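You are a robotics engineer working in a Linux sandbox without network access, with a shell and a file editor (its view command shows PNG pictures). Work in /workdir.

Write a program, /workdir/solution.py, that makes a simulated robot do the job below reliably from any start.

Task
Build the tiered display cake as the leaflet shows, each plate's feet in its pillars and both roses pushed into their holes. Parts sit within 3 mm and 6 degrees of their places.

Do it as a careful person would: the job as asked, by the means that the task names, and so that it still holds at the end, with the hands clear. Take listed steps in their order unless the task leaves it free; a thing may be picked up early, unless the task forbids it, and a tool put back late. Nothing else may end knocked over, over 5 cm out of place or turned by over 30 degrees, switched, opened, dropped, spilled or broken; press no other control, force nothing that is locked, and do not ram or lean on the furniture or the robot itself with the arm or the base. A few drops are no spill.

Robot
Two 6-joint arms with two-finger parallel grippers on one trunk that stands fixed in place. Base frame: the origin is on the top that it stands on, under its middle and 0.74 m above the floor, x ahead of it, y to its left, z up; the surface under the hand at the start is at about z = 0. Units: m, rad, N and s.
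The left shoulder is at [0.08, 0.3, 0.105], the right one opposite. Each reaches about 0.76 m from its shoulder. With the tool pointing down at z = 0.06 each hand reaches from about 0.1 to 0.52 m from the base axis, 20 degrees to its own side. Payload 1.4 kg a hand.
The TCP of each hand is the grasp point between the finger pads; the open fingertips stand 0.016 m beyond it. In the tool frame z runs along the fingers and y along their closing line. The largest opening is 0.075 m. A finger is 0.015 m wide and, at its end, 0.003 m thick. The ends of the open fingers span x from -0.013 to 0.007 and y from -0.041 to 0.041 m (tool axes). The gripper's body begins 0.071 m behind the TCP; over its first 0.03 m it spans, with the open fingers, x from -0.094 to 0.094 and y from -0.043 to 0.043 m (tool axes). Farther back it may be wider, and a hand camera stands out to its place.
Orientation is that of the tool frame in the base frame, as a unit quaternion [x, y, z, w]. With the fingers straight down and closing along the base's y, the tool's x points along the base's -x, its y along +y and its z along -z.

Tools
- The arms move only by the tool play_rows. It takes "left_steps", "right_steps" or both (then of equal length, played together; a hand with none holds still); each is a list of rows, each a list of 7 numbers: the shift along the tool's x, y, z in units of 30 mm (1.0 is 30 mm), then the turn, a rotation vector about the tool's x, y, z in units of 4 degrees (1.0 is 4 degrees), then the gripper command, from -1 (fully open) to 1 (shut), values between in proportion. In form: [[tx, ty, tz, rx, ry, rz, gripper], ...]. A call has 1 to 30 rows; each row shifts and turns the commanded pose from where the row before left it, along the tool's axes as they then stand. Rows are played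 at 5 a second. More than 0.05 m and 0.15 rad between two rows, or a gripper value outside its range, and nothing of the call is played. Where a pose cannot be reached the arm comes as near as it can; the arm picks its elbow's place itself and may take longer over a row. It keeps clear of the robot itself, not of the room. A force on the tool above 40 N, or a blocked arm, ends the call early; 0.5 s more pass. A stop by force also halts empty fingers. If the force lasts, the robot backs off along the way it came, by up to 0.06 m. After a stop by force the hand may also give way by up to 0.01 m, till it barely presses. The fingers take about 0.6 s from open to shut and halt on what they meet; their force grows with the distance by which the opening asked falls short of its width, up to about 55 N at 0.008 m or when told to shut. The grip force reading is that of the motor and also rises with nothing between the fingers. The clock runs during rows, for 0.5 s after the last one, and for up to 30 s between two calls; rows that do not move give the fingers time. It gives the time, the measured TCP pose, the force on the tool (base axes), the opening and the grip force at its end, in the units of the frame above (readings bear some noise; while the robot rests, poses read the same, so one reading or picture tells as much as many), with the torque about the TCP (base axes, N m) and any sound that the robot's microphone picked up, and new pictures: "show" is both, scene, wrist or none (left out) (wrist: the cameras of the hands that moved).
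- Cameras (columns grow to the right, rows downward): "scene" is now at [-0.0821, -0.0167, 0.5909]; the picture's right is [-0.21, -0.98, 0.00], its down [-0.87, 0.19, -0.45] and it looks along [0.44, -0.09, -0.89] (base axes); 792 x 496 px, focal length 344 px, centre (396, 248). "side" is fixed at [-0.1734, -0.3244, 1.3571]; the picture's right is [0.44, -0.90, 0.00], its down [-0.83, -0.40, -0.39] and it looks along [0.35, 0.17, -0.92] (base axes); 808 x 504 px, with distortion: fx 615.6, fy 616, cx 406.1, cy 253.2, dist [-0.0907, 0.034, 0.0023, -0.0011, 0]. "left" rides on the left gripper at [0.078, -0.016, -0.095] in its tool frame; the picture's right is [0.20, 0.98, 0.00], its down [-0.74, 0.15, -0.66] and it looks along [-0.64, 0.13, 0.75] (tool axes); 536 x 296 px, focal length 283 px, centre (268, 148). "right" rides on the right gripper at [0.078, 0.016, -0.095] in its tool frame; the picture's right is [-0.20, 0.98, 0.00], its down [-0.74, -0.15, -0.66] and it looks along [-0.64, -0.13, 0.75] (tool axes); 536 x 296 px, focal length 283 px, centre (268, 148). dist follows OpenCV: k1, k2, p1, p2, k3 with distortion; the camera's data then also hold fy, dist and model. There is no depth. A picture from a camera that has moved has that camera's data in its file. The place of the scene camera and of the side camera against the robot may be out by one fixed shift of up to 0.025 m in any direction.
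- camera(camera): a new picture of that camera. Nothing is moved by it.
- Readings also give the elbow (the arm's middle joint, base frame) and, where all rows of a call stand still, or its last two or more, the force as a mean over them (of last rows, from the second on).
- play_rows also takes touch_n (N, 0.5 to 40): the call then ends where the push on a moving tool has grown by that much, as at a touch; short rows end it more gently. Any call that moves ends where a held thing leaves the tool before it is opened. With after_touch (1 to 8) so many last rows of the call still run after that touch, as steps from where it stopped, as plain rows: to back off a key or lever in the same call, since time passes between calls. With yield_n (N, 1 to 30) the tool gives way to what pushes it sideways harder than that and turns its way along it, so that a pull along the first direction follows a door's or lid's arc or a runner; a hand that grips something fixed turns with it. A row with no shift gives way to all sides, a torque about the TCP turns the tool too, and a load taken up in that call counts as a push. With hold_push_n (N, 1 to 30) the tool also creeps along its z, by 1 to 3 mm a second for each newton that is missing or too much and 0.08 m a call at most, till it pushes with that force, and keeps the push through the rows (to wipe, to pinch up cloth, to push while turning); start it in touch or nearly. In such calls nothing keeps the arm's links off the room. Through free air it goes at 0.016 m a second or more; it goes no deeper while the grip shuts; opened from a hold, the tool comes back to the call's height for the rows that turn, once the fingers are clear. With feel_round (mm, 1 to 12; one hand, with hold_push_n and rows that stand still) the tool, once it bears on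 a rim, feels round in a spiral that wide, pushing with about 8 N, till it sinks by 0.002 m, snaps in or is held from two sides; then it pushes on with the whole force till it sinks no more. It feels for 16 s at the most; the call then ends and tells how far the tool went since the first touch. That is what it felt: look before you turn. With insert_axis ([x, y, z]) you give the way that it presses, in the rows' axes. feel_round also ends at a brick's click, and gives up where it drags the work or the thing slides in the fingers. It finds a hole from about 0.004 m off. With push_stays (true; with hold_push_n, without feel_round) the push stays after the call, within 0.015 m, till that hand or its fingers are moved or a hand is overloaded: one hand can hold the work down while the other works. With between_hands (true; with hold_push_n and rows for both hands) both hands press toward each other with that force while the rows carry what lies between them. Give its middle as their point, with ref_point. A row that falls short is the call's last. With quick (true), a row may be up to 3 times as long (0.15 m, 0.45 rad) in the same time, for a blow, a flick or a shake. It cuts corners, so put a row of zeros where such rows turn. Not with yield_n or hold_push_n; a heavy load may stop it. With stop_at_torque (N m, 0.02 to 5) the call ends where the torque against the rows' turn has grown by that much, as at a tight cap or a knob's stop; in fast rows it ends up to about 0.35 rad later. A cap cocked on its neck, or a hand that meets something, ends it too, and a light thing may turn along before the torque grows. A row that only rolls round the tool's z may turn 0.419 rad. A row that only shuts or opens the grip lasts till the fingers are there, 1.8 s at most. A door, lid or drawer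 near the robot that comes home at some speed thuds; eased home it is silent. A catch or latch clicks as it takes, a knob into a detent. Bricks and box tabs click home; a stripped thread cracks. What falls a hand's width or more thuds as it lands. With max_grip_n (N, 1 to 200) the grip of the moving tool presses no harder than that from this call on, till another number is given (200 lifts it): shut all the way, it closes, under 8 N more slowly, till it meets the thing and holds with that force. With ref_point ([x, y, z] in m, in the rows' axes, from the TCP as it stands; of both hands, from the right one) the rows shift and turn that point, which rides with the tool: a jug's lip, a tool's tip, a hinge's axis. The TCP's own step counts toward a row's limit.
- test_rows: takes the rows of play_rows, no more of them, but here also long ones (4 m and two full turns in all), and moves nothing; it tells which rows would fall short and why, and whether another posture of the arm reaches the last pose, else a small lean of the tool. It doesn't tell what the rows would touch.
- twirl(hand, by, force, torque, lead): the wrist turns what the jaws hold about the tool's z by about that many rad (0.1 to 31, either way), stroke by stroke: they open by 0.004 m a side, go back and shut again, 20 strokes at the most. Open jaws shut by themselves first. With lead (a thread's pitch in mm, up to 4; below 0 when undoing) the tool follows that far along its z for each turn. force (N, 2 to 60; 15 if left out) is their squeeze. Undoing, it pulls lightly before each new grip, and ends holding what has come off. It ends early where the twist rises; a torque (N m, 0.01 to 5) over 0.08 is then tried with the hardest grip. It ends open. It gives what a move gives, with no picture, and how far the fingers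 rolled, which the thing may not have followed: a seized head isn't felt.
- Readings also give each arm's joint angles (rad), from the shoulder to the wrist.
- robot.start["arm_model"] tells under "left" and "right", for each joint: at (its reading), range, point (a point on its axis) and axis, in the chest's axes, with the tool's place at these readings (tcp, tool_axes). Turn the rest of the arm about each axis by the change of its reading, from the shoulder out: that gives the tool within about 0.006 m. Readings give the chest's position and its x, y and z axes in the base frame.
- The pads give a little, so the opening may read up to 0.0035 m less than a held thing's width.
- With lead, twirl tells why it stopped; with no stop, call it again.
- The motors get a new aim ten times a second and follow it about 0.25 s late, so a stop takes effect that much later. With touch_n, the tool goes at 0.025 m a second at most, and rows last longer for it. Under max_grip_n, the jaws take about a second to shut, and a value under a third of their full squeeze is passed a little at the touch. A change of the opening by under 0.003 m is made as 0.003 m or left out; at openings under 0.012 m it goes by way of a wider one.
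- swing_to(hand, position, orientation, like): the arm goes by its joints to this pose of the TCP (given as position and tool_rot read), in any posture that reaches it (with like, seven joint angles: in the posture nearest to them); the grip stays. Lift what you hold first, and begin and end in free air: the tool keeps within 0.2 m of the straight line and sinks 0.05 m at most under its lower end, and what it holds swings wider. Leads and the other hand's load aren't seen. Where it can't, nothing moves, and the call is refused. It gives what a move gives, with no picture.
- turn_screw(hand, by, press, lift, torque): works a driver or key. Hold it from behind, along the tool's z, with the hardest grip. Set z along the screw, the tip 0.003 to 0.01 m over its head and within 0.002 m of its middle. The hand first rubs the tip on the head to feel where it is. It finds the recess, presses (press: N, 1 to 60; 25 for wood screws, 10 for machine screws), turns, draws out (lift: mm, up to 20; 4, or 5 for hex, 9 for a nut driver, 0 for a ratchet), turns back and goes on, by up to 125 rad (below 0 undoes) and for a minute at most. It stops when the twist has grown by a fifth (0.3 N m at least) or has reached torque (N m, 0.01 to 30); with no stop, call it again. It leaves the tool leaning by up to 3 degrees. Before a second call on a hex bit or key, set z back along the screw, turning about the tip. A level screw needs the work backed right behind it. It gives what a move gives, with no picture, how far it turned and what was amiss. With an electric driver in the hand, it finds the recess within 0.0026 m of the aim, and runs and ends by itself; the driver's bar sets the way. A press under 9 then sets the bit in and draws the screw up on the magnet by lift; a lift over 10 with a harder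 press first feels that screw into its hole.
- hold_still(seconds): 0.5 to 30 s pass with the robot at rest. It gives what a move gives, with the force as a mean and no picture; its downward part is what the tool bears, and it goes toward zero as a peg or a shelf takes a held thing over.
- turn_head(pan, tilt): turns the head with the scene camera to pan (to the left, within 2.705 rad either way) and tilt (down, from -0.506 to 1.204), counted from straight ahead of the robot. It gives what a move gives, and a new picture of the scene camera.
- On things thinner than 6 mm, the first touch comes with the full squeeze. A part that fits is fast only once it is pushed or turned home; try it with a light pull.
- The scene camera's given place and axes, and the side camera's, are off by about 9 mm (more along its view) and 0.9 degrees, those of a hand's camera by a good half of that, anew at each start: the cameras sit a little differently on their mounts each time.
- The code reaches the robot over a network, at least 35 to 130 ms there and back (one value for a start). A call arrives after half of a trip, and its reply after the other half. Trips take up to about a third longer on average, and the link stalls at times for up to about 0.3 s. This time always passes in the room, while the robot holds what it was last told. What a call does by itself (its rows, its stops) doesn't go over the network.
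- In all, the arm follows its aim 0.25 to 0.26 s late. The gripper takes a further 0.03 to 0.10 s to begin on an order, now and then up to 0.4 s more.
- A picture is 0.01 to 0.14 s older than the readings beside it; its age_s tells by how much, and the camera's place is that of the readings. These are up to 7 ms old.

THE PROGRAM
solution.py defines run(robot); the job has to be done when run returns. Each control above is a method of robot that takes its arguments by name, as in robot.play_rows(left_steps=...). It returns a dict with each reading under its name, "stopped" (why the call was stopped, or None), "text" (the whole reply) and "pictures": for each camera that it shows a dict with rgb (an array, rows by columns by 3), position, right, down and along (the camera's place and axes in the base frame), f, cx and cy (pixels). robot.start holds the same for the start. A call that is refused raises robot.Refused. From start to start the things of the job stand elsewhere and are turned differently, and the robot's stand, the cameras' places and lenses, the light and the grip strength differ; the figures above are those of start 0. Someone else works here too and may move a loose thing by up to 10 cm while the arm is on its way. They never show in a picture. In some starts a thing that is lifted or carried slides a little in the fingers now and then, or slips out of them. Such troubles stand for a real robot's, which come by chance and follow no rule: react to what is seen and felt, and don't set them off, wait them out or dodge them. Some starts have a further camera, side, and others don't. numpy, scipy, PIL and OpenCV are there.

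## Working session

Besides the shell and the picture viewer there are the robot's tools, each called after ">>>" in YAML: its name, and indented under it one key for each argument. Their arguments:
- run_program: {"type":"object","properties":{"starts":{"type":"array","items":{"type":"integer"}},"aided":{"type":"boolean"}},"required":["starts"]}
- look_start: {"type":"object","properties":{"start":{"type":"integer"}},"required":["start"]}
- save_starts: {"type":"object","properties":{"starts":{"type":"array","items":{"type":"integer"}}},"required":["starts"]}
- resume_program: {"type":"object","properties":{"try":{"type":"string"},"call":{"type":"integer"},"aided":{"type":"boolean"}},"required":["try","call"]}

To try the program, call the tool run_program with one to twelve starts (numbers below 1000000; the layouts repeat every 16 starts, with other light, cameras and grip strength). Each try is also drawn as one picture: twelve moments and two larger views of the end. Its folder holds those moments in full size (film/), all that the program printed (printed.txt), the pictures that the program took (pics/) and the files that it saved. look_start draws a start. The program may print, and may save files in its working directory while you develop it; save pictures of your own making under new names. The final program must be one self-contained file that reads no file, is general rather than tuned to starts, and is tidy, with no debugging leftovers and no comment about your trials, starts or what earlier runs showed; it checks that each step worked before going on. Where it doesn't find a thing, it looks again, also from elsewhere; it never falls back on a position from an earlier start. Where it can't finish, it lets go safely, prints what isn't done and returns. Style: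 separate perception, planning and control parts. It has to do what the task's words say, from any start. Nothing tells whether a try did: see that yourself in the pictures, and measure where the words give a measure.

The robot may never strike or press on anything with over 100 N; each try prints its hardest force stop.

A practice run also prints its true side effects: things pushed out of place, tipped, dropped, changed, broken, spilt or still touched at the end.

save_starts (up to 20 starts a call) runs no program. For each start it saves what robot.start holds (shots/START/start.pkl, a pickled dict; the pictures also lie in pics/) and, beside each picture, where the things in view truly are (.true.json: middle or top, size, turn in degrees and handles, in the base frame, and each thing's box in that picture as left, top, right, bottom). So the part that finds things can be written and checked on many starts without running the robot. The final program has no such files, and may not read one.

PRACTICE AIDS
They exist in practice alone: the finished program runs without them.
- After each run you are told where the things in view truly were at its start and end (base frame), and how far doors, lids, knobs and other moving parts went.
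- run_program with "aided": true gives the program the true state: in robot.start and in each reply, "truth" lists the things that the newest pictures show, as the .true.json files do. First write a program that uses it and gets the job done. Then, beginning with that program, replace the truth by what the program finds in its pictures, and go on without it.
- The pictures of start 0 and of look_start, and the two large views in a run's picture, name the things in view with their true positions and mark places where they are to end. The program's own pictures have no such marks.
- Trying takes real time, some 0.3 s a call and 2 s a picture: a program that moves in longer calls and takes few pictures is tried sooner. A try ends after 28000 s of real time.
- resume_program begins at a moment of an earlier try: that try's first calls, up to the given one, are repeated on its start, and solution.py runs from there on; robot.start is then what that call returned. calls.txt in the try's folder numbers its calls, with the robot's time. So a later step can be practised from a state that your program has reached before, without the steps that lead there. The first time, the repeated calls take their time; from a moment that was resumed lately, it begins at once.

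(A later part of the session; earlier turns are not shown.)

```bash
cd /workdir && cat src/g_plan.py
```

```text
@dataclass(frozen=True, eq=False)
class Hold:
    """A way to hold a part, at any azimuth round its axis."""
    tool: np.ndarray    # the tool's pose in the part's frame
    back: np.ndarray    # the way by which the open hand leaves, in tool axes
    dislike: float = 0.0
    can_seat: bool = True


def grip_width(shape):
    return 4 * MM if shape in STANDS else 2 * shape.radius


def held_width(load):
    """The opening of the fingers round a load."""
    return load.shape.top - load.shape.bottom if end_to_end(load) else grip_width(load.shape)


def axis_holds(height, pad, leans, dislike=0.0, can_seat=True):
    """Holds across a small part's axis. At lean 0 the fingers point down along it."""
    return [Hold(pose(turn(1, np.pi - lean * DEG), UP * height) @ shift(-MM * np.array(pad)), -0.035 * UP, dislike, can_seat)
            for lean in leans]


def rim_holds(shape):
    """Holds on a plate's rim, with the fingers as far in as the cake allows."""
    holds = []
    for bearing, flip, pitch in zip(*grid(DEG * np.array([-60, -45, -30, 0, 30, 60, 75, 90]), [1, -1], [0, 3 * DEG])):
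        inward = np.array([np.sin(bearing), 0, np.cos(bearing)])
        centres = np.arange(0.03, 0.1, 0.2 * MM)[:, None] * inward
        clear = (distances(centres[:, ::2], ArmModel.FINGER[:, :2]) - ArmModel.FINGER[:, 2]).min(1) > shape.profile[3, 0] + 2 * MM
        plate = pose(turn(0, -flip * pitch)) @ pose(turn(0, -flip * np.pi / 2), centres[clear][0]) @ shift(-2 * MM * UP)
        holds.append(Hold(inverse(plate), -0.028 * inward, 20 * pitch + 1.5 * (-0.6 < bearing < 1.1)))
    return holds


def holds_for(shape):
    if shape in STANDS:
        return rim_holds(shape)
    leans = np.arange(-170, 181, 10)
    if shape is ROSE:
        return axis_holds(12 * MM, (-1, 0, 4), leans) + axis_holds(12 * MM, (0, 0, 9), leans, 0.7)
    depth, across = 17.5 - shape.radius / MM, leans[np.abs(np.sin(leans * DEG)) > 0.7]
    return (axis_holds(shape.top - 5 * MM, (0, 0, max(7, depth)), leans)
            + axis_holds((shape.top - 4 * MM) / 2, (-2, 0, depth), across, 0.5)
            + axis_holds(2 * MM, (-1, 0, depth), across, 1.5, can_seat=False)
            + [Hold(pose(turn(0, side * np.pi / 2), shape.middle) @ shift(-depth * MM * UP), -0.035 * UP, 2.0, False)
               for side in (1, -1)])


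@dataclass
class Move:
    """A planned pose of a hand, reached along a straight line from a posture a little way off."""
    cost: float
    hand: str
    tool: np.ndarray
    away: np.ndarray
    opening: float = WIDEST
    offer: np.ndarray = None    # in a handover, the pose of the hand that gives

    def before(self, share=1.0):
        return shift(share * self.away) @ self.tool


def cheapest(moves):
    return min((move for move in moves if move and move.cost < 1e3), key=lambda move: move.cost, default=None)


def cramp(room):
    """A cost for having only this share of the gap that is wanted."""
    return np.where(room > -0.2, 4 * (1 - np.minimum(room, 1)) ** 2 + 10 * ramp(room, 0.3, -0.2), np.inf)


def stretch(model, q):
    slack = model.slack(q)
    return np.where(slack > 0.04, 2 * ramp(slack, 0.2, 0.04) + 4 * ramp(slack, 0.08, 0.04), np.inf)


def strain(space, tools, away, shares=(0.0, 0.35, 1.0)):
    """A cost for working at each tool pose and on the line away from it: 0 if roomy, infinite if impossible."""
    q = np.array([space.model.solve(shift(share * away) @ tools) for share in shares])
    cost = stretch(space.model, q).max(0)
    room = np.ones(cost.shape)
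    for postures in q:
        hopeful = np.isfinite(cost + cramp(room))
        room[hopeful] = np.minimum(room[hopeful], space.room(postures[hopeful]))
    return cost + cramp(room)


STIFFNESS = np.array([80.0, 80.0, 80.0, 10.0, 10.0, 10.0])


def yielding(model, q, point, force):
    """How far the soft joints give way when the tool exerts a force at a point."""
    return model.torques(q, point, force) / STIFFNESS


def other_hand(hand):
    return HANDS[1 - HANDS.index(hand)]


class Delivery:
    """Works out how a part gets to its seat: which hand takes it how, and whether it changes hands."""

    HANDOVER = 4.0

    def __init__(self, shape, seat, space_for):
        """space_for(hand, width, load, ignored) gives what a hand has to keep clear of."""
        self.shape, self.seat, self.space_for = shape, seat, space_for
        self.is_tier, self.width, self.holds = shape in STANDS, grip_width(shape), holds_for(shape)
        self.symmetries = pose(turn(2, np.arange(0, 360, 90 if self.is_tier else 10) * DEG))
        azimuths = pose(turn(2, np.arange(0, 360, 2 if self.is_tier else 10) * DEG))
        self.grasps = np.array([azimuths @ hold.tool for hold in self.holds])
        self.backs = np.array([[hold.back] * len(azimuths) for hold in self.holds])
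        self.dislikes = np.array([[hold.dislike] for hold in self.holds])
        self.direct = {}
        for hand in HANDS:
            cost = self.seating_costs(hand, seat @ self.grasps)
            cost[[not hold.can_seat for hold in self.holds]] = np.inf
            self.direct[hand] = np.tile(cost.reshape(len(cost), len(self.symmetries), -1).min(1), len(self.symmetries))

    def seating_costs(self, hand, tools):
        space = self.space_for(hand, released_width(Thing(self.shape, np.eye(4))))
        across = ramp(space.model.side * tools[..., 1, 2], -0.5, 0.6) * (0 if self.is_tier else 1.5)
        cost = strain(space, tools, 0.035 * UP) + across
        if self.shape is ROSE:
            q = np.nan_to_num(space.model.solve(tools))
            pushing = yielding(space.model, q, self.seat[:3, 3], -20 * UP)
            cost += 10 * norm(pushing) + 3 * ramp(space.model.slack(q + pushing), 0.05, -0.05)
        return cost

    def prospects(self, hand, surcharge=0.0):
        """For each grasp by a hand, what the rest of the way to the seat would cost."""
        passed_on = min(self.direct[other_hand(hand)].min(), self.HANDOVER + self.direct[hand].min())
        return self.dislikes + np.minimum(self.direct[hand], passed_on + self.HANDOVER + surcharge)

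    def seating(self, hand, load):
        """The best way round to bring the part, held as it is, down into its seat."""
        tools = self.seat @ self.symmetries @ inverse(load.frame)
        cost = self.seating_costs(hand, tools)
        return cheapest([Move(cost.min(), hand, tools[cost.argmin()], 0.035 * UP)])

    def onward(self, hand, load):
        """The next move for a part in a hand: into the seat, or over to the other hand."""
        direct = self.seating(hand, load)
        if direct and direct.cost < self.HANDOVER + 2 + self.direct[other_hand(hand)].min():
            return direct
        return cheapest([direct, self.handover(hand, load)])

    def picking(self, part):
        """The best grasp on the part where it lies, with the rest of its way in mind."""
        frame = part.frame if self.is_tier else axis_frame(part.axis, part.frame[:3, 3])
        tools, options = frame @ self.grasps, []
        if self.is_tier:
            away, slant = (tools[..., :3, :3] @ self.backs[..., None])[..., 0], np.zeros(tools.shape[:2])
        else:
            away, down, askew = 0.04 * unit(UP - tools[..., :3, 2]), -tools[..., 2, 2], np.abs(tools[..., 2, 1])
            slant = np.where((down > 0.2) & (askew < 0.36), 5 * askew + 1 - down, np.inf)
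        widths = np.array([held_width(Thing(self.shape, inverse(hold.tool))) for hold in self.holds])
        for hand in HANDS:
            for spare, penalty in ((22 * MM, 0.0), (14 * MM, 1.0)) if self.is_tier else ((16 * MM, 0.0), (7 * MM, 1.5)):
                cost, openings = slant + penalty, np.minimum(widths + spare, WIDEST)
                for opening in set(openings):
                    sound = np.isfinite(slant) & (openings == opening)[:, None]
                    cost[sound] += strain(self.space_for(hand, opening, ignored=[part]), tools[sound], away[sound])
                total = cost + self.prospects(hand)
                options += [(total[h, a], cost[h, a], hand, h, a, openings[h]) for h, a in enumerate(total.argmin(1))]
        chosen = None
        for hoped, cost, hand, h, a, opening in sorted(options)[:12]:
            if hoped > (chosen.cost - 1 if chosen else 1e3):
                break
            onward = self.onward(hand, Thing(self.shape, inverse(self.grasps[h, a])))
            if onward:
                cost += onward.cost + self.holds[h].dislike
                chosen = cheapest([chosen, Move(cost, hand, tools[h, a], away[h, a], opening)])
        return chosen

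    def second_grasps(self, giver, taker, load, opening, count=40):
        """The grasps that best leave room for the hand that already holds the part, and their costs."""
        hand_parts = giver.group > 3
        radii, wanted = giver.radii[hand_parts], np.where(giver.group[hand_parts] == 5, 2.5 * MM, 10 * MM)

        def spheres(model, width):
            return np.concatenate([model.links[-1][:, :3], model.finger_centres(width)])

        tools = (load.frame @ self.grasps).reshape(-1, 4, 4)
        cost = self.prospects(HANDS[taker.side < 0], 3.0).ravel() + 3 * ramp(tools[:, 2, 2], -0.3, 0.5)
        hopeful = np.argsort(cost + np.random.default_rng(0).random(len(cost)))[:2500]
        tools, backs, room = tools[hopeful], self.backs.reshape(-1, 3)[hopeful], np.ones(len(hopeful))
        for given, taken, share in ((held_width(load), opening, 0), (released_width(load), self.width, 0), (held_width(load), opening, 0.4)):
            apart = distances(apply(tools @ shift(share * backs), spheres(taker, taken)), spheres(giver, given))
            room = np.minimum(room, ((apart - radii - radii[:, None]) / (wanted + wanted[:, None])).min((1, 2)))
        cost = self.HANDOVER + cost[hopeful] + cramp(2 * room - 1)
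        best_ones = np.argsort(cost + np.random.default_rng(1).random(len(cost)))[:count]
        return tools[best_ones], backs[best_ones], cost[best_ones]

    def handover(self, hand, load):
        """Where a hand best offers the part, and how the other hand takes it there."""
        opening = self.width + (22 if self.is_tier else 14) * MM
        giving, taking = self.space_for(hand, held_width(load), load), self.space_for(other_hand(hand), opening)
        grasps, backs, grasp_costs = self.second_grasps(giving.model, taking.model, load, opening)
        random, count = np.random.default_rng(0), 12000
        places = random.uniform([0.17, -0.3, 0.1], [0.45, 0.2, 0.33], (count, 3))
        turns = turn(2, random.uniform(-np.pi, np.pi, count)) if self.is_tier else Rotation.random(count, random).as_matrix()
        offers = pose(turns, places) @ inverse(load.frame)
        over_cake = ramp(norm((places - self.seat[:3, 3])[:, :2]), 0.17 + self.shape.radius, 0.1)
        cost = stretch(giving.model, giving.model.solve(offers)) + 5 * (places[:, 2] - 0.1) + 1.5 * over_cake
        offers, cost = offers[np.isfinite(cost)], cost[np.isfinite(cost)]
        cost = cost[:, None] + grasp_costs + stretch(taking.model, taking.model.solve(offers[:, None] @ grasps))
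        o, g = np.unravel_index(np.argsort(cost, axis=None)[:min(600, np.isfinite(cost).sum())], cost.shape)
        offers, tools, cost = offers[o], offers[o] @ grasps[g], cost[o, g]
        away = (tools[:, :3, :3] @ backs[g, :, None])[..., 0]
        cost += strain(taking, tools, away, (0, 1.3)) + strain(giving, offers, offers[:, :3, :3] @ leaving(load), (0, 1.3))
        moves = []
        for n in np.argsort(cost)[:min(30, np.isfinite(cost).sum())]:
            a, b = (space.model.spheres(space.model.solve(tool[n]), opening) for space, tool in ((giving, offers), (taking, tools)))
            radii, arm_parts = giving.model.radii, giving.model.group < 4
            apart = (distances(a, b) - radii - radii[:, None])[arm_parts | arm_parts[:, None]].min()
            moves.append(Move(cost[n] + cramp(apart / 0.02 - 0.7), other_hand(hand), tools[n], away[n], opening, offers[n]))
        return cheapest(moves)


def setting_down(space, hand):
    """The best way to lay the small part that a hand holds on a free piece of the table."""
    spots = area_spots(0.06)
    room = np.min([thing.shape.distance(thing.local(spots + 0.01 * UP)) for thing in space.things], 0)
    remote = 5 * norm(spots - [0.25, 0, 0]) + 10 * ramp(room, 0.075, 0.04)
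    spots = spots[np.argsort(remote)[:8]]
    lying = np.array([frame for frame in resting_poses(space.load.shape, np.zeros(3)) if abs(frame[2, 2]) < 0.7])
    spun = lying[:, None] @ pose(turn(2, np.arange(0, 360, 15) * DEG)) @ inverse(space.load.frame)
    tools = (shift(spots)[:, None] @ spun[spun[..., 2, 2] < 0.1]).reshape(-1, 4, 4)
    cost = strain(Space(space.model, space.things, None, space.width + 10 * MM), tools, 0.04 * UP) + tools[:, 2, 2]
    return cheapest([Move(cost.min(), hand, tools[cost.argmin()], 0.04 * UP)])


def seated_pose(part, seat):
    """The pose in the seat that takes the least turning of the part."""
    if part.shape in STANDS:
        return nearest_turn(seat, part.frame)
    tilt = np.arccos(np.clip(part.axis @ seat[:3, 2], -1, 1))
    return pose(rot(tilt * unit(np.cross(part.axis, seat[:3, 2]))) @ part.frame[:3, :3], seat[:3, 3])


def as_planned(planned, part):
    change = gap(planned.frame, part.frame)
    return norm(change[:3]) < 6 * MM and norm(change[3:]) < 7 * DEG


def inspections(part):
    """Two pictures that tell a part's pose: target, ranges, elevations, points to see, and the worth of a low camera."""
    shape = part.shape
    if shape in STANDS:
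        return [(part.at(-0.01 * UP), (0.2, 0.24, 0.28), (25, 35, 45), part.at(ring(shape.radius, 0, np.arange(6))), 0),
                (part.at(-0.02 * UP), (0.15, 0.18, 0.22, 0.26), (-5, 0, 5, 10, 17, 25), part.at(shape.feet - 7 * MM * UP), 6)]
    if shape is ROSE:
        sights = part.at(np.r_[[shape.bottom * UP] * 3, ring(11 * MM, 0, np.arange(6))])
        return [(part.at(-6 * MM * UP), (0.15, 0.18, 0.22, 0.27), (0, 6, 12, 22, 35), sights, 6 * part.axis[2])] * 2
    sights = part.at(ring(shape.radius, np.linspace(shape.bottom - 0.01, shape.top, 12), 2.4 * np.arange(12)))
    return [(part.at(-6 * MM * UP), (0.15, 0.18, 0.22, 0.27), (12, 22, 35), sights, 0)] * 2


def view_dislike(part, keep_low, earlier):
    """A cost for each direction from a part to a camera. Best is a view across its axis that is unlike
    the earlier ones and has the room's clutter and glare behind it."""
    def dislike(outward):
        alike = sum((outward @ unit(view.eye - part.centre)) ** 2 for view in earlier)
        end_on = (outward @ part.axis) ** 2 * (part.shape not in STANDS)
        return keep_low * outward[:, 2] + 3 * alike + 3 * end_on + 2 * ramp(outward[:, 0], -0.4, 0.6)
    return dislike


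def released_width(load):
    return min(held_width(load) + (26 if load.shape in STANDS else 8) * MM, WIDEST)


def leaving(load):
    """The way, in tool axes, by which an opened hand gets clear of what it held."""
    return -0.028 * unit(load.frame[:3, 3] * [1, 0, 1]) if load.shape in STANDS else -0.035 * UP
```

```bash
cd /workdir && ls runs | tail -12 && cat dev/l.sh dev/s.sh dev/ed.py && cat dev/dbg.py && for r in runs/024_* runs/025_*; do echo == $r; grep -n -E "rose" $r/log.txt | grep -E "check|TRUE" | head -0; done; ls runs/025_start13* 2>/dev/null | head -30
```

```text
022_start3
022_start5
022_start7
023_start3
024_start1
024_start3
024_start5
024_start7
025_start12
025_start13
025_start7
025_start8
#!/bin/bash
# l.sh RUN [from] [to] [file]
d=$(ls -d /workdir/runs/*$1 | tail -1)
awk -v a=${2:-0} -v b=${3:-99999} '{ if (match($1,/^c[0-9]+$/)) n=substr($1,2)+0; if (n>=a && n<=b) print }' $d/${4:-log}.txt | sed -E 's/  +/ /g; s/\[ /[/g; s/ \]/]/g; s/(-?[0-9]+\.[0-9]{3})[0-9]+/\1/g; s/ (cake|sugar)//g; s/([ [-])0\./\1./g' | cut -c1-${W:-230}
#!/bin/bash
# s.sh RUN [lines before]: setbacks with context
W=${W:-175} /workdir/dev/l.sh $1 | grep -v -E " (cal|closing|gripped) " | grep -B${2:-3} -E "SETBACK|Traceback|Error"
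def sub(p,*pairs):
    p='/workdir/'+p; s=open(p).read()
    for a,b in pairs:
        assert s.count(a)==1,(p,a,s.count(a)); s=s.replace(a,b)
    open(p,'w').write(s)
def span(p,a,b,new):
    p='/workdir/'+p; s=open(p).read(); i=s.index(a); j=s.index(b,i+1) if b else len(s); open(p,'w').write(s[:i]+new+s[j:])

import pickle, time, traceback, os, re
np.set_printoptions(precision=4, suppress=True, linewidth=220)
_N = [0]; RIG = []; TRUTH = []
def _fmt(a):
    if isinstance(a, (float, np.floating)): return '%.3g' % a
    if isinstance(a, Thing): return '<%s %s tilt %.1f az %.0f s %.2f>' % (a.name, a.centre, np.degrees(np.arccos(np.clip(a.axis[2], -1, 1))), np.degrees(np.arctan2(a.axis[1], a.axis[0])), a.score)
    if isinstance(a, list): return '[' + ' '.join(map(_fmt, a)) + ']'
    return str(a)
SHAPES = lambda: {k: v for k, v in globals().items() if isinstance(v, Shape)} | {'S0':STANDS[MIDDLE],'S1':STANDS[TOP],'B0':BRACKETS[MIDDLE],'B1':BRACKETS[TOP],'B2':BRACKETS[RACK]}
def _pack(t): return (next((k for k, v in SHAPES().items() if v is t.shape), None), t.frame, t.name, t.score)
def note(*a, view=None, things=(), others=()):
    tag = ''
    for v in ([] if view is None else view if isinstance(view, list) else [view]):
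        _N[0] += 1; tag += ' #%d' % _N[0]
        with open('views.pkl', 'ab') as f:
            pickle.dump(dict(n=_N[0], png=cv2.imencode('.png', v.rgb)[1], q=v.q, widths=v.widths, tag=str(a[0]), call=v.call, cam=v.cam, frame=v.frame, f=v.focal, middle=v.middle, balance=v.balance, bulk=v.bulk.__dict__, truth=v.truth, things=[_pack(t) for t in things if t], others=[_pack(t) for t in others]), f)
    with open('log.txt', 'a') as f: print('c%d' % RIG[0].calls, *map(_fmt, a), tag, file=f)
class Counted:
    def __init__(s, robot): s.r = robot; s.calls = 0; s.start = robot.start; s.Refused = robot.Refused; s.truth = robot.start.get('truth'); RIG[:] = [s]
    def __getattr__(s, n):
        def call(**k):
            s.calls += 1; o = getattr(s.r, n)(**k); s.last = o
            if n == 'camera': s.truth = o.get('truth')
            extra = [l for l in o['text'].split('\n') if re.search(r'sound|click|thud|short|keeps clear|crack', l) and 'pillar' not in l]
            if o.get('stopped') or extra: note('!!', n, o.get('stopped'), extra)
            return o
        return call
_look = Rig.look
def look(self, arm=None):
    v = _look(self, arm); v.call = RIG[0].calls; v.cam = arm.hand if arm else 'scene'; v.truth = RIG[0].truth; v.q = [a.q for a in self.arms]; v.widths = [a.width for a in self.arms]; return v
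Rig.look = look
def true_near(p):
    T = RIG[0].truth or []
    t = min(T, key=lambda t: norm(p - np.array(t['centre'])), default=None)
    return t and 'TRUE %s %s tilt %s yaw %s' % (t['name'], t['centre'], t['tilt'], t['yaw'])
_play = Arm.play
def play(self, corners, *a, **k):
    try: _play(self, corners, *a, **k)
    finally:
        with open('trace.txt', 'a') as f: print('c%d' % RIG[0].calls, self.hand, traceback.extract_stack(limit=2)[0].name, (self.tool[:3, 3] * 1e3).round(1), 'lead', (gap(self.tool, self.model.tool(self.aim)) * ([1e3] * 3 + [57.3] * 3)).round(1), 'q', np.degrees(self.q).round(0), np.degrees(self.aim - self.q).round(1), 'F', self.read('wrist_force'), 'w', self.width, file=f)
Arm.play = play
class _P(pickle.Pickler):
    def persistent_id(s, o):
        if isinstance(o, Shape): return next((k for k, v in SHAPES().items() if v is o), None)
        if isinstance(o, np.ndarray) and o.shape == (296, 536, 3): return '*pic'
        if isinstance(o, Counted): return '*robot'
        if isinstance(o, View): return '*none' if not any(o is t[0] for t in s.tips.values()) else None
        if isinstance(o, type) and globals().get(o.__name__) is o: return o.__name__
class _U(pickle.Unpickler):
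    def persistent_load(s, k): return RIG[0] if k == '*robot' else np.zeros((296, 536, 3), 'uint8') if k == '*pic' else None if k == '*none' else SHAPES().get(k) or globals()[k]
def checkpoint(bench, *more):
    for v, _, _ in bench.calibration.tips.values():
        for k in ('colour', 'hue', 'contrast', 'likeness', 'rgb', 'truth'): v.__dict__.pop(k, None)
    with open('state_%04d.pkl' % RIG[0].calls, 'wb') as f: p = _P(f); p.tips = bench.calibration.tips; p.dump((RIG[0].calls, bench, *more))
    note('checkpoint', *more)
def restore(bench, steps):
    if 'STATE' not in globals(): return bench, steps
    import io, base64
    RIG[0].calls, bench, done, *more = _U(io.BytesIO(base64.b64decode(STATE))).load(); bench.rig.take(RIG[0].start)
    return bench, steps[done:]
== runs/024_start1
== runs/024_start3
== runs/024_start5
== runs/024_start7
== runs/025_start12
== runs/025_start13
== runs/025_start7
== runs/025_start8
calls.txt
film
film.png
log.txt
pics
printed.txt
solution.py
state_0068.pkl
state_0286.pkl
trace.txt
views.pkl
```

```bash
cd /workdir && for r in 024_start1 024_start3 024_start5 025_start7 025_start8 025_start12 025_start13; do echo == $r; W=150 dev/l.sh $r | awk '/checkpoint/{on=($0 ~ /rose/)} on && /(lowered|pressed|check )/' | cut -c1-150 | head -22; done
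```

```text
== 024_start1
c108 lowered .009 [1.282 .965 -9.773 1.375 .023 .026] 
c109 pressed 4 .008 [.886 .542 -8.577 .930 -.005 .087] 
c110 pressed 8 .005 [-.386 -.645 -5.036 .119 .288 -.281] 
c111 pressed 12 .000 [-.623 -.962 -1.059 -.125 .455 -.379] 
c112 pressed 16 -.004 [-.569 -1.325 4.436 -.706 .362 -.434] 
c117 check <pink rose [.313 -.148 .069] tilt 1.4 az -131 s .61> [.865 .081 1.394] TRUE pink rose [.31, -.15, .07] tilt 0 yaw -105.0 #44 #45
c841 lowered .011 [-2.158 .567 -10.938 -1.192 1.895 .160] 
c842 pressed 4 .010 [-1.646 .596 -10.123 -.413 .585 -.075] 
c843 pressed 8 .008 [-1.552 1.050 -8.057 .079 -.205 .125] 
c844 pressed 12 .004 [-.709 1.514 -5.017 .276 -.623 -.216] 
c845 pressed 16 -.001 [-.060 2.245 1.662 .761 -1.380 -.067] 
c846 pressed 20 -.007 [-.810 2.847 7.048 1.101 -1.464 .094] 
c851 check <red rose [.313 -.148 .249] tilt 4.3 az -19 s .56> [.468 -.093 4.336] TRUE red rose [.313, -.15, .25] tilt 1 yaw -139.0 #219 #220
== 024_start3
c109 lowered .008 [.334 -.005 -8.468 -.571 .625 .290] 
c110 pressed 4 .008 [.446 .579 -8.107 -.29 .172 -.147] 
c111 pressed 8 .007 [.459 1.171 -7.202 -.016 .139 -.132] 
c112 pressed 12 .005 [.654 1.451 -5.345 .093 .006 -.029] 
c113 pressed 16 .002 [1.252 1.624 -2.439 .286 -.245 -.162] 
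c114 pressed 20 -.002 [1.557 1.173 2.250 .56 -.124 -.233] 
c115 pressed 24 -.004 [3.021 1.595 4.441 .658 -.387 -.241] 
c120 check <pink rose [.307 -.199 .070] tilt 1.0 az 54 s .66> [.896 .450 1.022] TRUE pink rose [.31, -.2, .07] tilt 2 yaw -35.0 #43 #44
c775 lowered .009 [-1.840 .032 -9.051 -1.188 1.657 .278] 
c776 pressed 4 .007 [-1.379 -.835 -7.952 -.510 .332 -.160] 
c777 pressed 8 .004 [-.388 -1.189 -5.061 -.339 -.450 -.222] 
c778 pressed 12 -.003 [2.211 -1.034 2.805 -.035 -1.708 -.301] 
c783 check <red rose [.307 -.199 .249] tilt 3.3 az -39 s .55> [.738 .138 3.309] TRUE red rose [.309, -.2, .25] tilt 3 yaw .0 #186 #187
== 024_start5
c166 lowered .008 [-.827 .378 -8.412 .057 .508 -.216] 
c167 pressed 4 .008 [-.547 .007 -8.413 -.072 .508 -.087] 
c168 pressed 8 .006 [-.538 .077 -6.946 .075 .164 -.204] 
c169 pressed 12 .004 [-.717 -.087 -4.828 .073 .053 -.126] 
c170 pressed 16 -.000 [-.585 -.343 .352 .093 -.400 -.082] 
c171 pressed 20 -.000 [-.522 -.354 .753 .092 -.401 -.038] 
c176 check <pink rose [.311 -.251 .070] tilt 1.4 az -74 s .66> [.231 .457 1.420] TRUE pink rose [.31, -.25, .07] tilt 1 yaw -63.0 #57 #58
c1005 lowered .011 [-1.825 .044 -10.892 -.195 2.618 .212] 
c1006 pressed 4 .010 [-1.927 .404 -10.624 .279 .833 .166] 
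c1007 pressed 8 .008 [-1.372 .458 -8.485 .451 .012 -.051] 
c1008 pressed 12 .004 [-.155 1.176 -4.822 .703 -.813 .226] 
c1009 pressed 16 -.002 [.602 1.722 1.895 .954 -1.304 .184] 
c1010 pressed 20 -.006 [.277 1.746 6.661 .898 -.949 .183] 
c1015 check <red rose [.310 -.251 .250] tilt 3.4 az -24 s .50> [1.031 .428 3.444] TRUE red rose [.31, -.25, .25] tilt 2 yaw 67.0 #268 #269
== 025_start7
c97 lowered .009 [-.386 -.329 -9.263 1.032 .246 -.453] 
c98 pressed 4 .009 [-.711 -.581 -9.116 .580 .075 -.461] 
c99 pressed 8 .006 [-.719 -1.343 -6.193 .163 .087 -.402] 
c100 pressed 12 .000 [-.763 -1.436 -.613 -.319 -.239 -.397] 
c101 pressed 16 -.001 [-.832 -1.828 1.942 -.181 -.010 -.358] 
c102 pressed 20 -.002 [-.359 -1.981 2.871 .131 .336 -.442] 
c107 check <pink rose [.309 -.051 .070] tilt 2.0 az 63 s .64> [.370 .384 1.972] TRUE pink rose [.31, -.05, .07] tilt 1 yaw 85.0 [.7 .6] #39 #40
c608 lowered .010 [-.665 .245 -10.125 1.171 1.192 .137] 
c609 pressed 4 .009 [-.378 .132 -9.007 -.257 -.039 .205] 
c610 pressed 8 .005 [.518 .183 -5.329 -.613 -.908 .148] 
c611 pressed 12 -.002 [.826 -.000 1.888 -1.481 -1.375 .006] 
c612 pressed 16 -.004 [.692 -1.175 3.929 -1.064 -.917 .099] 
c617 check <red rose [.310 -.051 .249] tilt .9 az 109 s .60> [.137 .156 .926] TRUE red rose [.311, -.049, .25] tilt 0 yaw 17.0 [.61 .59] #168 #169
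== 025_start8
c101 lowered .010 [.414 -.088 -10.806 .868 .285 .247] 
c102 pressed 4 .010 [.047 -.168 -10.134 -.194 -.255 .280] 
c103 pressed 8 .006 [.288 -.629 -6.953 -.528 -.241 .200] 
c104 pressed 12 .003 [.467 -1.173 -3.965 -.704 -.202 .276] 
c105 pressed 16 -.002 [.987 -2.137 2.811 -1.227 -.486 .366] 
c110 check <pink rose [.309 -.149 .070] tilt 2.7 az 52 s .66> [.235 1.054 2.666] TRUE pink rose [.31, -.149, .071] tilt 3 yaw -178.0 [.7 .63] #39 #40
c636 lowered .010 [-1.298 -.617 -10.724 1.473 1.709 .163] 
c637 pressed 4 .009 [-1.707 -.455 -9.707 .016 .251 .063] 
c638 pressed 8 .006 [-2.734 -.274 -6.668 -.383 -.006 -.354] 
c639 pressed 12 .002 [-2.484 -.466 -2.417 -.649 -.076 -.198] 
c640 pressed 16 -.005 [-2.340 -.507 4.955 -1.183 -.322 -.121] 
c645 check <red rose [.309 -.149 .250] tilt .6 az -166 s .58> [.279 .766 .614] TRUE red rose [.309, -.151, .25] tilt 2 yaw 76.0 [.73 .37] #176 #177
== 025_start12
c134 lowered .007 [-.170 -.118 -7.293 .093 .482 .256] 
c135 pressed 4 .007 [-.069 .28 -7.218 .160 .454 -.014] 
c136 pressed 8 .005 [.125 .872 -5.875 .296 .218 .028] 
c137 pressed 12 .000 [.190 1.178 -.806 .293 .121 -.412] 
c138 pressed 16 -.001 [.342 1.810 1.273 .474 .115 -.118] 
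c139 pressed 20 -.002 [.181 1.902 2.160 .333 .499 .136] 
c144 check <pink rose [.309 -.150 .07] tilt 2.7 az -57 s .63> [.626 .265 2.749] TRUE pink rose [.31, -.151, .07] tilt 2 yaw 28.0 [.65 .61] #46 #47
c663 lowered .01 [-.500 -1.611 -9.804 -1.162 1.791 -.286] 
c664 pressed 4 .009 [-.283 -.650 -9.416 -.463 .762 -.166] 
c665 pressed 8 .006 [.073 -.023 -6.964 .041 .083 -.272] 
c666 pressed 12 .003 [.494 .494 -3.358 .399 -.312 -.434] 
c667 pressed 16 -.003 [1.316 1.090 3.094 .807 -1.199 -.311] 
c672 check <red rose [.310 -.149 .250] tilt .4 az -65 s .55> [.575 .343 .430] TRUE red rose [.311, -.151, .25] tilt 2 yaw -172.0 [.55 .55] #177 #178
== 025_start13
c126 lowered .009 [.178 .167 -9.433 -.665 .363 .28] 
c127 pressed 4 .009 [.068 .928 -9.411 -.175 .210 .365] 
c128 pressed 8 .008 [.212 1.057 -8.290 .011 -.145 .391] 
c129 pressed 12 .005 [.481 1.920 -5.513 .444 -.534 .415] 
c130 pressed 16 .001 [1.433 2.515 -1.101 .651 -.783 .179] 
c131 pressed 20 -.000 [1.997 3.443 .68 .793 -.648 .268] 
c132 pressed 24 -.004 [3.178 4.549 4.102 1.234 -1.194 .293] 
c137 check <pink rose [.311 -.151 .071] tilt 1.2 az -80 s .66> [.760 1.584 1.181] TRUE pink rose [.31, -.151, .071] tilt 3 yaw -156.0 [.69 .63] #46 #4
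c140 check <pink rose [.311 -.150 .071] tilt 2.0 az -81 s .67> [.628 1.500 2.006] TRUE pink rose [.31, -.151, .071] tilt 3 yaw -156.0 [.69 .63 .7] #48
c143 check <pink rose [.311 -.151 .071] tilt .8 az -88 s .69> [.741 1.523 .784] TRUE pink rose [.31, -.151, .071] tilt 3 yaw -156.0 [.71 .61 .68 .79] 
c275 lowered .008 [.675 -.333 -8.420 -.232 .436 .289] 
c276 pressed 4 .008 [.459 .041 -8.311 -.000 .206 .191] 
c277 pressed 8 .007 [.481 .570 -7.681 .174 .220 .091] 
c278 pressed 12 .004 [-.159 1.553 -4.846 .794 .022 .158] 
c279 pressed 16 -6.38e-05 [-.203 2.028 -.021 .971 -.005 .196] 
c280 pressed 20 -.000 [.241 2.620 .503 1.127 -.019 .219] 
c281 pressed 24 -.004 [1.167 2.856 4.188 1.194 -.294 .201] 
c286 check <pink rose [.307 -.166 .070] tilt 2.8 az -89 s .65> [.428 .760 2.804] TRUE pink rose [.306, -.167, .07] tilt 2 yaw -131.0 [.56 .72] #97 #98
```

```bash
cd /workdir && dev/s.sh 025_start12 4; grep -n -i "out of reach" runs/025_start12/calls.txt | head
```

```text
c66 overview < [.290 -.150 .051] tilt .2 az 7 s .87> [< [.575 .126 .133] tilt 30.0 az 0 s .86> < [.309 .135 .011] tilt .0 az -35 s .84>] 
c67 stock [<pink rose [.198 .072 .018] tilt .0 az -155 s .62> <red rose [.426 .173 .012] tilt 54.0 az -178 s .93> <tall pillar [.108 .195 .030] tilt .4 az 35 s .69> <short pil
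c67 checkpoint 0 pink rose 
c69 stock [<tall pillar [.175 .099 .029] tilt .9 az 151 s .60>] #30
c69 SETBACK it is not where it was 
--
c465 located <short pillar [.179 .291 .008] tilt 90.4 az 126 s .63> <short pillar [.178 .290 .010] tilt 91.7 az 125 s .68> TRUE short pillar [.177, .289, .009] tilt 91 yaw -14
c465 pick left 4.1 .034 [-.223 .018 -.974] [-.984 . .173 .034 . .002] 
c471 hover <short pillar [.177 .289 .009] tilt 92.1 az 126 s .62> .629 TRUE short pillar [.177, .289, .009] tilt 91 yaw -144.0 #126
c472 !! play_rows None [left hand out of reach, approached as far as the arm can: row 3 (row 3: the arm would meet the robot's body; short by .007 m and .0 rad)] 
c473 SETBACK the left arm's move ended early: out of reach 
--
c481 located <short pillar [.180 .290 .009] tilt 90.2 az 126 s .60> <short pillar [.178 .290 .009] tilt 91.1 az 126 s .57> TRUE short pillar [.177, .289, .009] tilt 91 yaw -14
c481 pick left 5.1 .034 [-.229 .026 -.973] [-.984 -. .173 .034 . .002] 
c487 hover <short pillar [.176 .289 .009] tilt 92.1 az 126 s .60> .61 TRUE short pillar [.177, .289, .009] tilt 91 yaw -144.0 #130
c488 !! play_rows None [left hand out of reach, approached as far as the arm can: row 2 (row 2: the arm would meet the robot's body; short by .004 m and .0 rad)] 
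c489 SETBACK the left arm's move ended early: out of reach 
```

```bash
cd /workdir && W=200 dev/l.sh 025_start12 466 476 trace; W=170 dev/l.sh 025_start12 489 520; W=200 dev/l.sh 025_start12 497 512 trace;  grep -h "would meet" runs/0{1[5-9],2*}_*/log.txt | cut -c1-200 | head
```

```text
c466 left open [281.2 391. 271.6] lead [-.7 -.7 2.7 .5 -.9 -.1] q [25. -29. 100. 65. -6. 6.] [-.1 -.8 .3 -.5 -. .1] F [.3 -.5 .6] w .033
c468 right travel [283.6 -390.4 269.6] lead [-3.1 .2 4.7 -.6 -.4 -.1] q [-25. -30. 101. 64. 6. -5.] [-. -.5 -.7 .7 -.3 -.2] F [-1.1 -.2 -4.3] w .075
c469 left travel [178.9 309.6 60.7] lead [-2.8 -.7 -1.4 .2 .3 -.1] q [18. -27. 140. 78. 5. -107.] [-.3 -.4 .5 .1 .2 -.2] F [.7 .8 .] w .033
c470 left settle [172.9 307.5 56.8] lead [-2.5 -.3 -. .3 .1 -.2] q [18. -28. 141. 79. 5. -107.] [-.2 -.6 .3 .4 .3 -.1] F [1. 1. -.2] w .033
c473 left glide [171. 306.7 46.9] lead [-2.4 -.3 -.1 .3 .1 -.2] q [18. -28. 143. 76. 5. -107.] [-.2 -.6 .3 .4 .3 -.1] F [-.2 -.4 1.6] w .033
c474 left glide [171.9 309.2 56.7] lead [-1.7 -1.4 2.2 .5 .3 -.4] q [19. -28. 141. 79. 5. -106.] [-1.1 -.4 -.3 1. .4 -.8] F [.9 -1. -1.1] w .033
c475 left travel [279.6 392.1 269.1] lead [.9 -1.8 5.3 .6 -.7 -.4] q [26. -30. 101. 64. -6. 6.] [-.8 -.1 -.8 .1 .4 -.1] F [.1 -.3 -1.] w .033
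c489 SETBACK the left arm's move ended early: out of reach 
c493 stock [<short pillar [.176 .290 .009] tilt 90.3 az 126 s .70>] #131
c495 located <short pillar [.176 .290 .009] tilt 90.3 az 126 s .70> <short pillar [.176 .290 .008] tilt 91.1 az 126 s .62> TRUE short pillar [.177, .289, .009] tilt 91 ya
c495 pick left 7.36 .069 [.010 -.014 -.999] [-. 1. . . -.013 .008] 
c499 hover <short pillar [.176 .289 .008] tilt 91.5 az 125 s .67> .731 TRUE short pillar [.177, .289, .009] tilt 91 yaw -144.0 #134
c501 closing [-.829 .058 .547 .113 .053 .019] 
c502 gripped .052 
c503 onward right 4.84 True [.019 .976 -.212] [.421 .151 .160] 
c513 held <short pillar [.418 .158 .158] tilt 48.1 az -5 s .53> [-1.009 -.925 1.732 .465 -.081 -.521] TRUE short pillar [.418, .157, .158] tilt 48 yaw 62.0 [.44 .56 .63] 
c518 held <short pillar [.420 .156 .158] tilt 48.6 az -0 s .52> [1.672 -3.155 .529 -2.274 .540 2.574] TRUE short pillar [.418, .157, .158] tilt 48 yaw 62.0 [.61 .45] #138
c497 left travel [182.9 292.8 57.7] lead [-3.2 -1.7 .9 -.2 .9 -.6] q [8. -27. 140. 64. -1. -29.] [-.5 .2 -.2 .9 -.1 .2] F [.7 -.8 1.] w .068
c498 left settle [177. 290.9 56.7] lead [-5.6 -2.3 1.3 -.1 1.5 -.8] q [7. -26. 140. 65. -1. -28.] [-.9 .2 -.2 1.5 .1 -.1] F [. -.1 .3] w .068
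c500 left glide [175.4 290. 38.] lead [-3.3 -2.3 .1 -. .5 -.6] q [7. -25. 144. 61. -1. -28.] [-.9 -.3 .2 .6 .1 -.3] F [-.2 .3 1.2] w .068
c501 left glide [177. 289.7 16.6] lead [-4. -2.4 .6 .1 .6 -.3] q [7. -23. 148. 54. -1. -28.] [-1. -.5 .2 .9 .2 -.7] F [.2 .1 1.] w .068
c502 left grip [177.2 289.3 16.1] lead [-4.1 -2. 1.1 .1 .6 -.7] q [7. -23. 148. 54. -1. -29.] [-.9 -.5 .1 1. .2 -.3] F [-.4 . .4] w .052
c503 left glide [175.6 290.3 56.9] lead [-3.2 -.5 2.5 .5 .9 -.8] q [7. -27. 141. 66. -1. -29.] [-.9 . -.5 1.3 .6 -.1] F [1.2 -1.3 -.4] w .052
c505 left travel [421. 173. 164.6] lead [-2.2 -7.9 2. -.3 -.2 -1.6] q [-7. -12. 125. 21. -44. 86.] [-1. .1 -.4 .3 -.6 .3] F [-.8 -.6 -.7] w .052
c506 left settle [417.5 165.1 163.] lead [-4. -7.4 -1. -.2 .8 -1.2] q [-8. -11. 125. 22. -45. 86.] [-1.1 .2 -.3 .7 -.3 -.2] F [-.8 -.6 -.4] w .052
c507 left settle [416.2 164.7 159.9] lead [-4. -5.5 -2.4 .1 .6 -1.] q [-8. -11. 125. 22. -45. 85.] [-.9 .1 .1 .5 -.1 .1] F [4.6 1.5 1.6] w .052
c508 left settle [416. 164.7 160.4] lead [-2.8 -5.1 1.1 -.1 .2 -.9] q [-8. -11. 125. 22. -45. 86.] [-.7 -.1 -.2 .5 -.3 .] F [-2.2 -1.6 -1.2] w .052
c510 right travel [305.7 97.9 225.5] lead [-3.6 2.9 4.3 .3 .2 .4] q [51. -3. 115. 7. 5. 95.] [.6 -. -.8 .7 . .4] F [-.2 -.3 1.1] w .075
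c512 right travel [401.4 106.1 162.1] lead [-3. 2.9 6.5 .3 -.5 .4] q [35. 31. 79. 20. 48. 26.] [.5 -.4 -.6 .5 -.1 -.] F [-2.1 -.4 -.3] w .075
c118 !! play_rows None [left hand out of reach, approached as far as the arm can: row 9 (row 9: the arm would meet the other arm; short by 0.011 m and 0.017 rad)] 
c465 !! play_rows None [right hand out of reach, approached as far as the arm can: row 20 (row 20: the arm would meet the other arm; short by 0.026 m and 0.035 rad)] 
c472 !! play_rows None [left hand out of reach, approached as far as the arm can: row 3 (row 3: the arm would meet the robot's body; short by 0.007 m and 0.0 rad)] 
c488 !! play_rows None [left hand out of reach, approached as far as the arm can: row 2 (row 2: the arm would meet the robot's body; short by 0.004 m and 0.0 rad)] 
```

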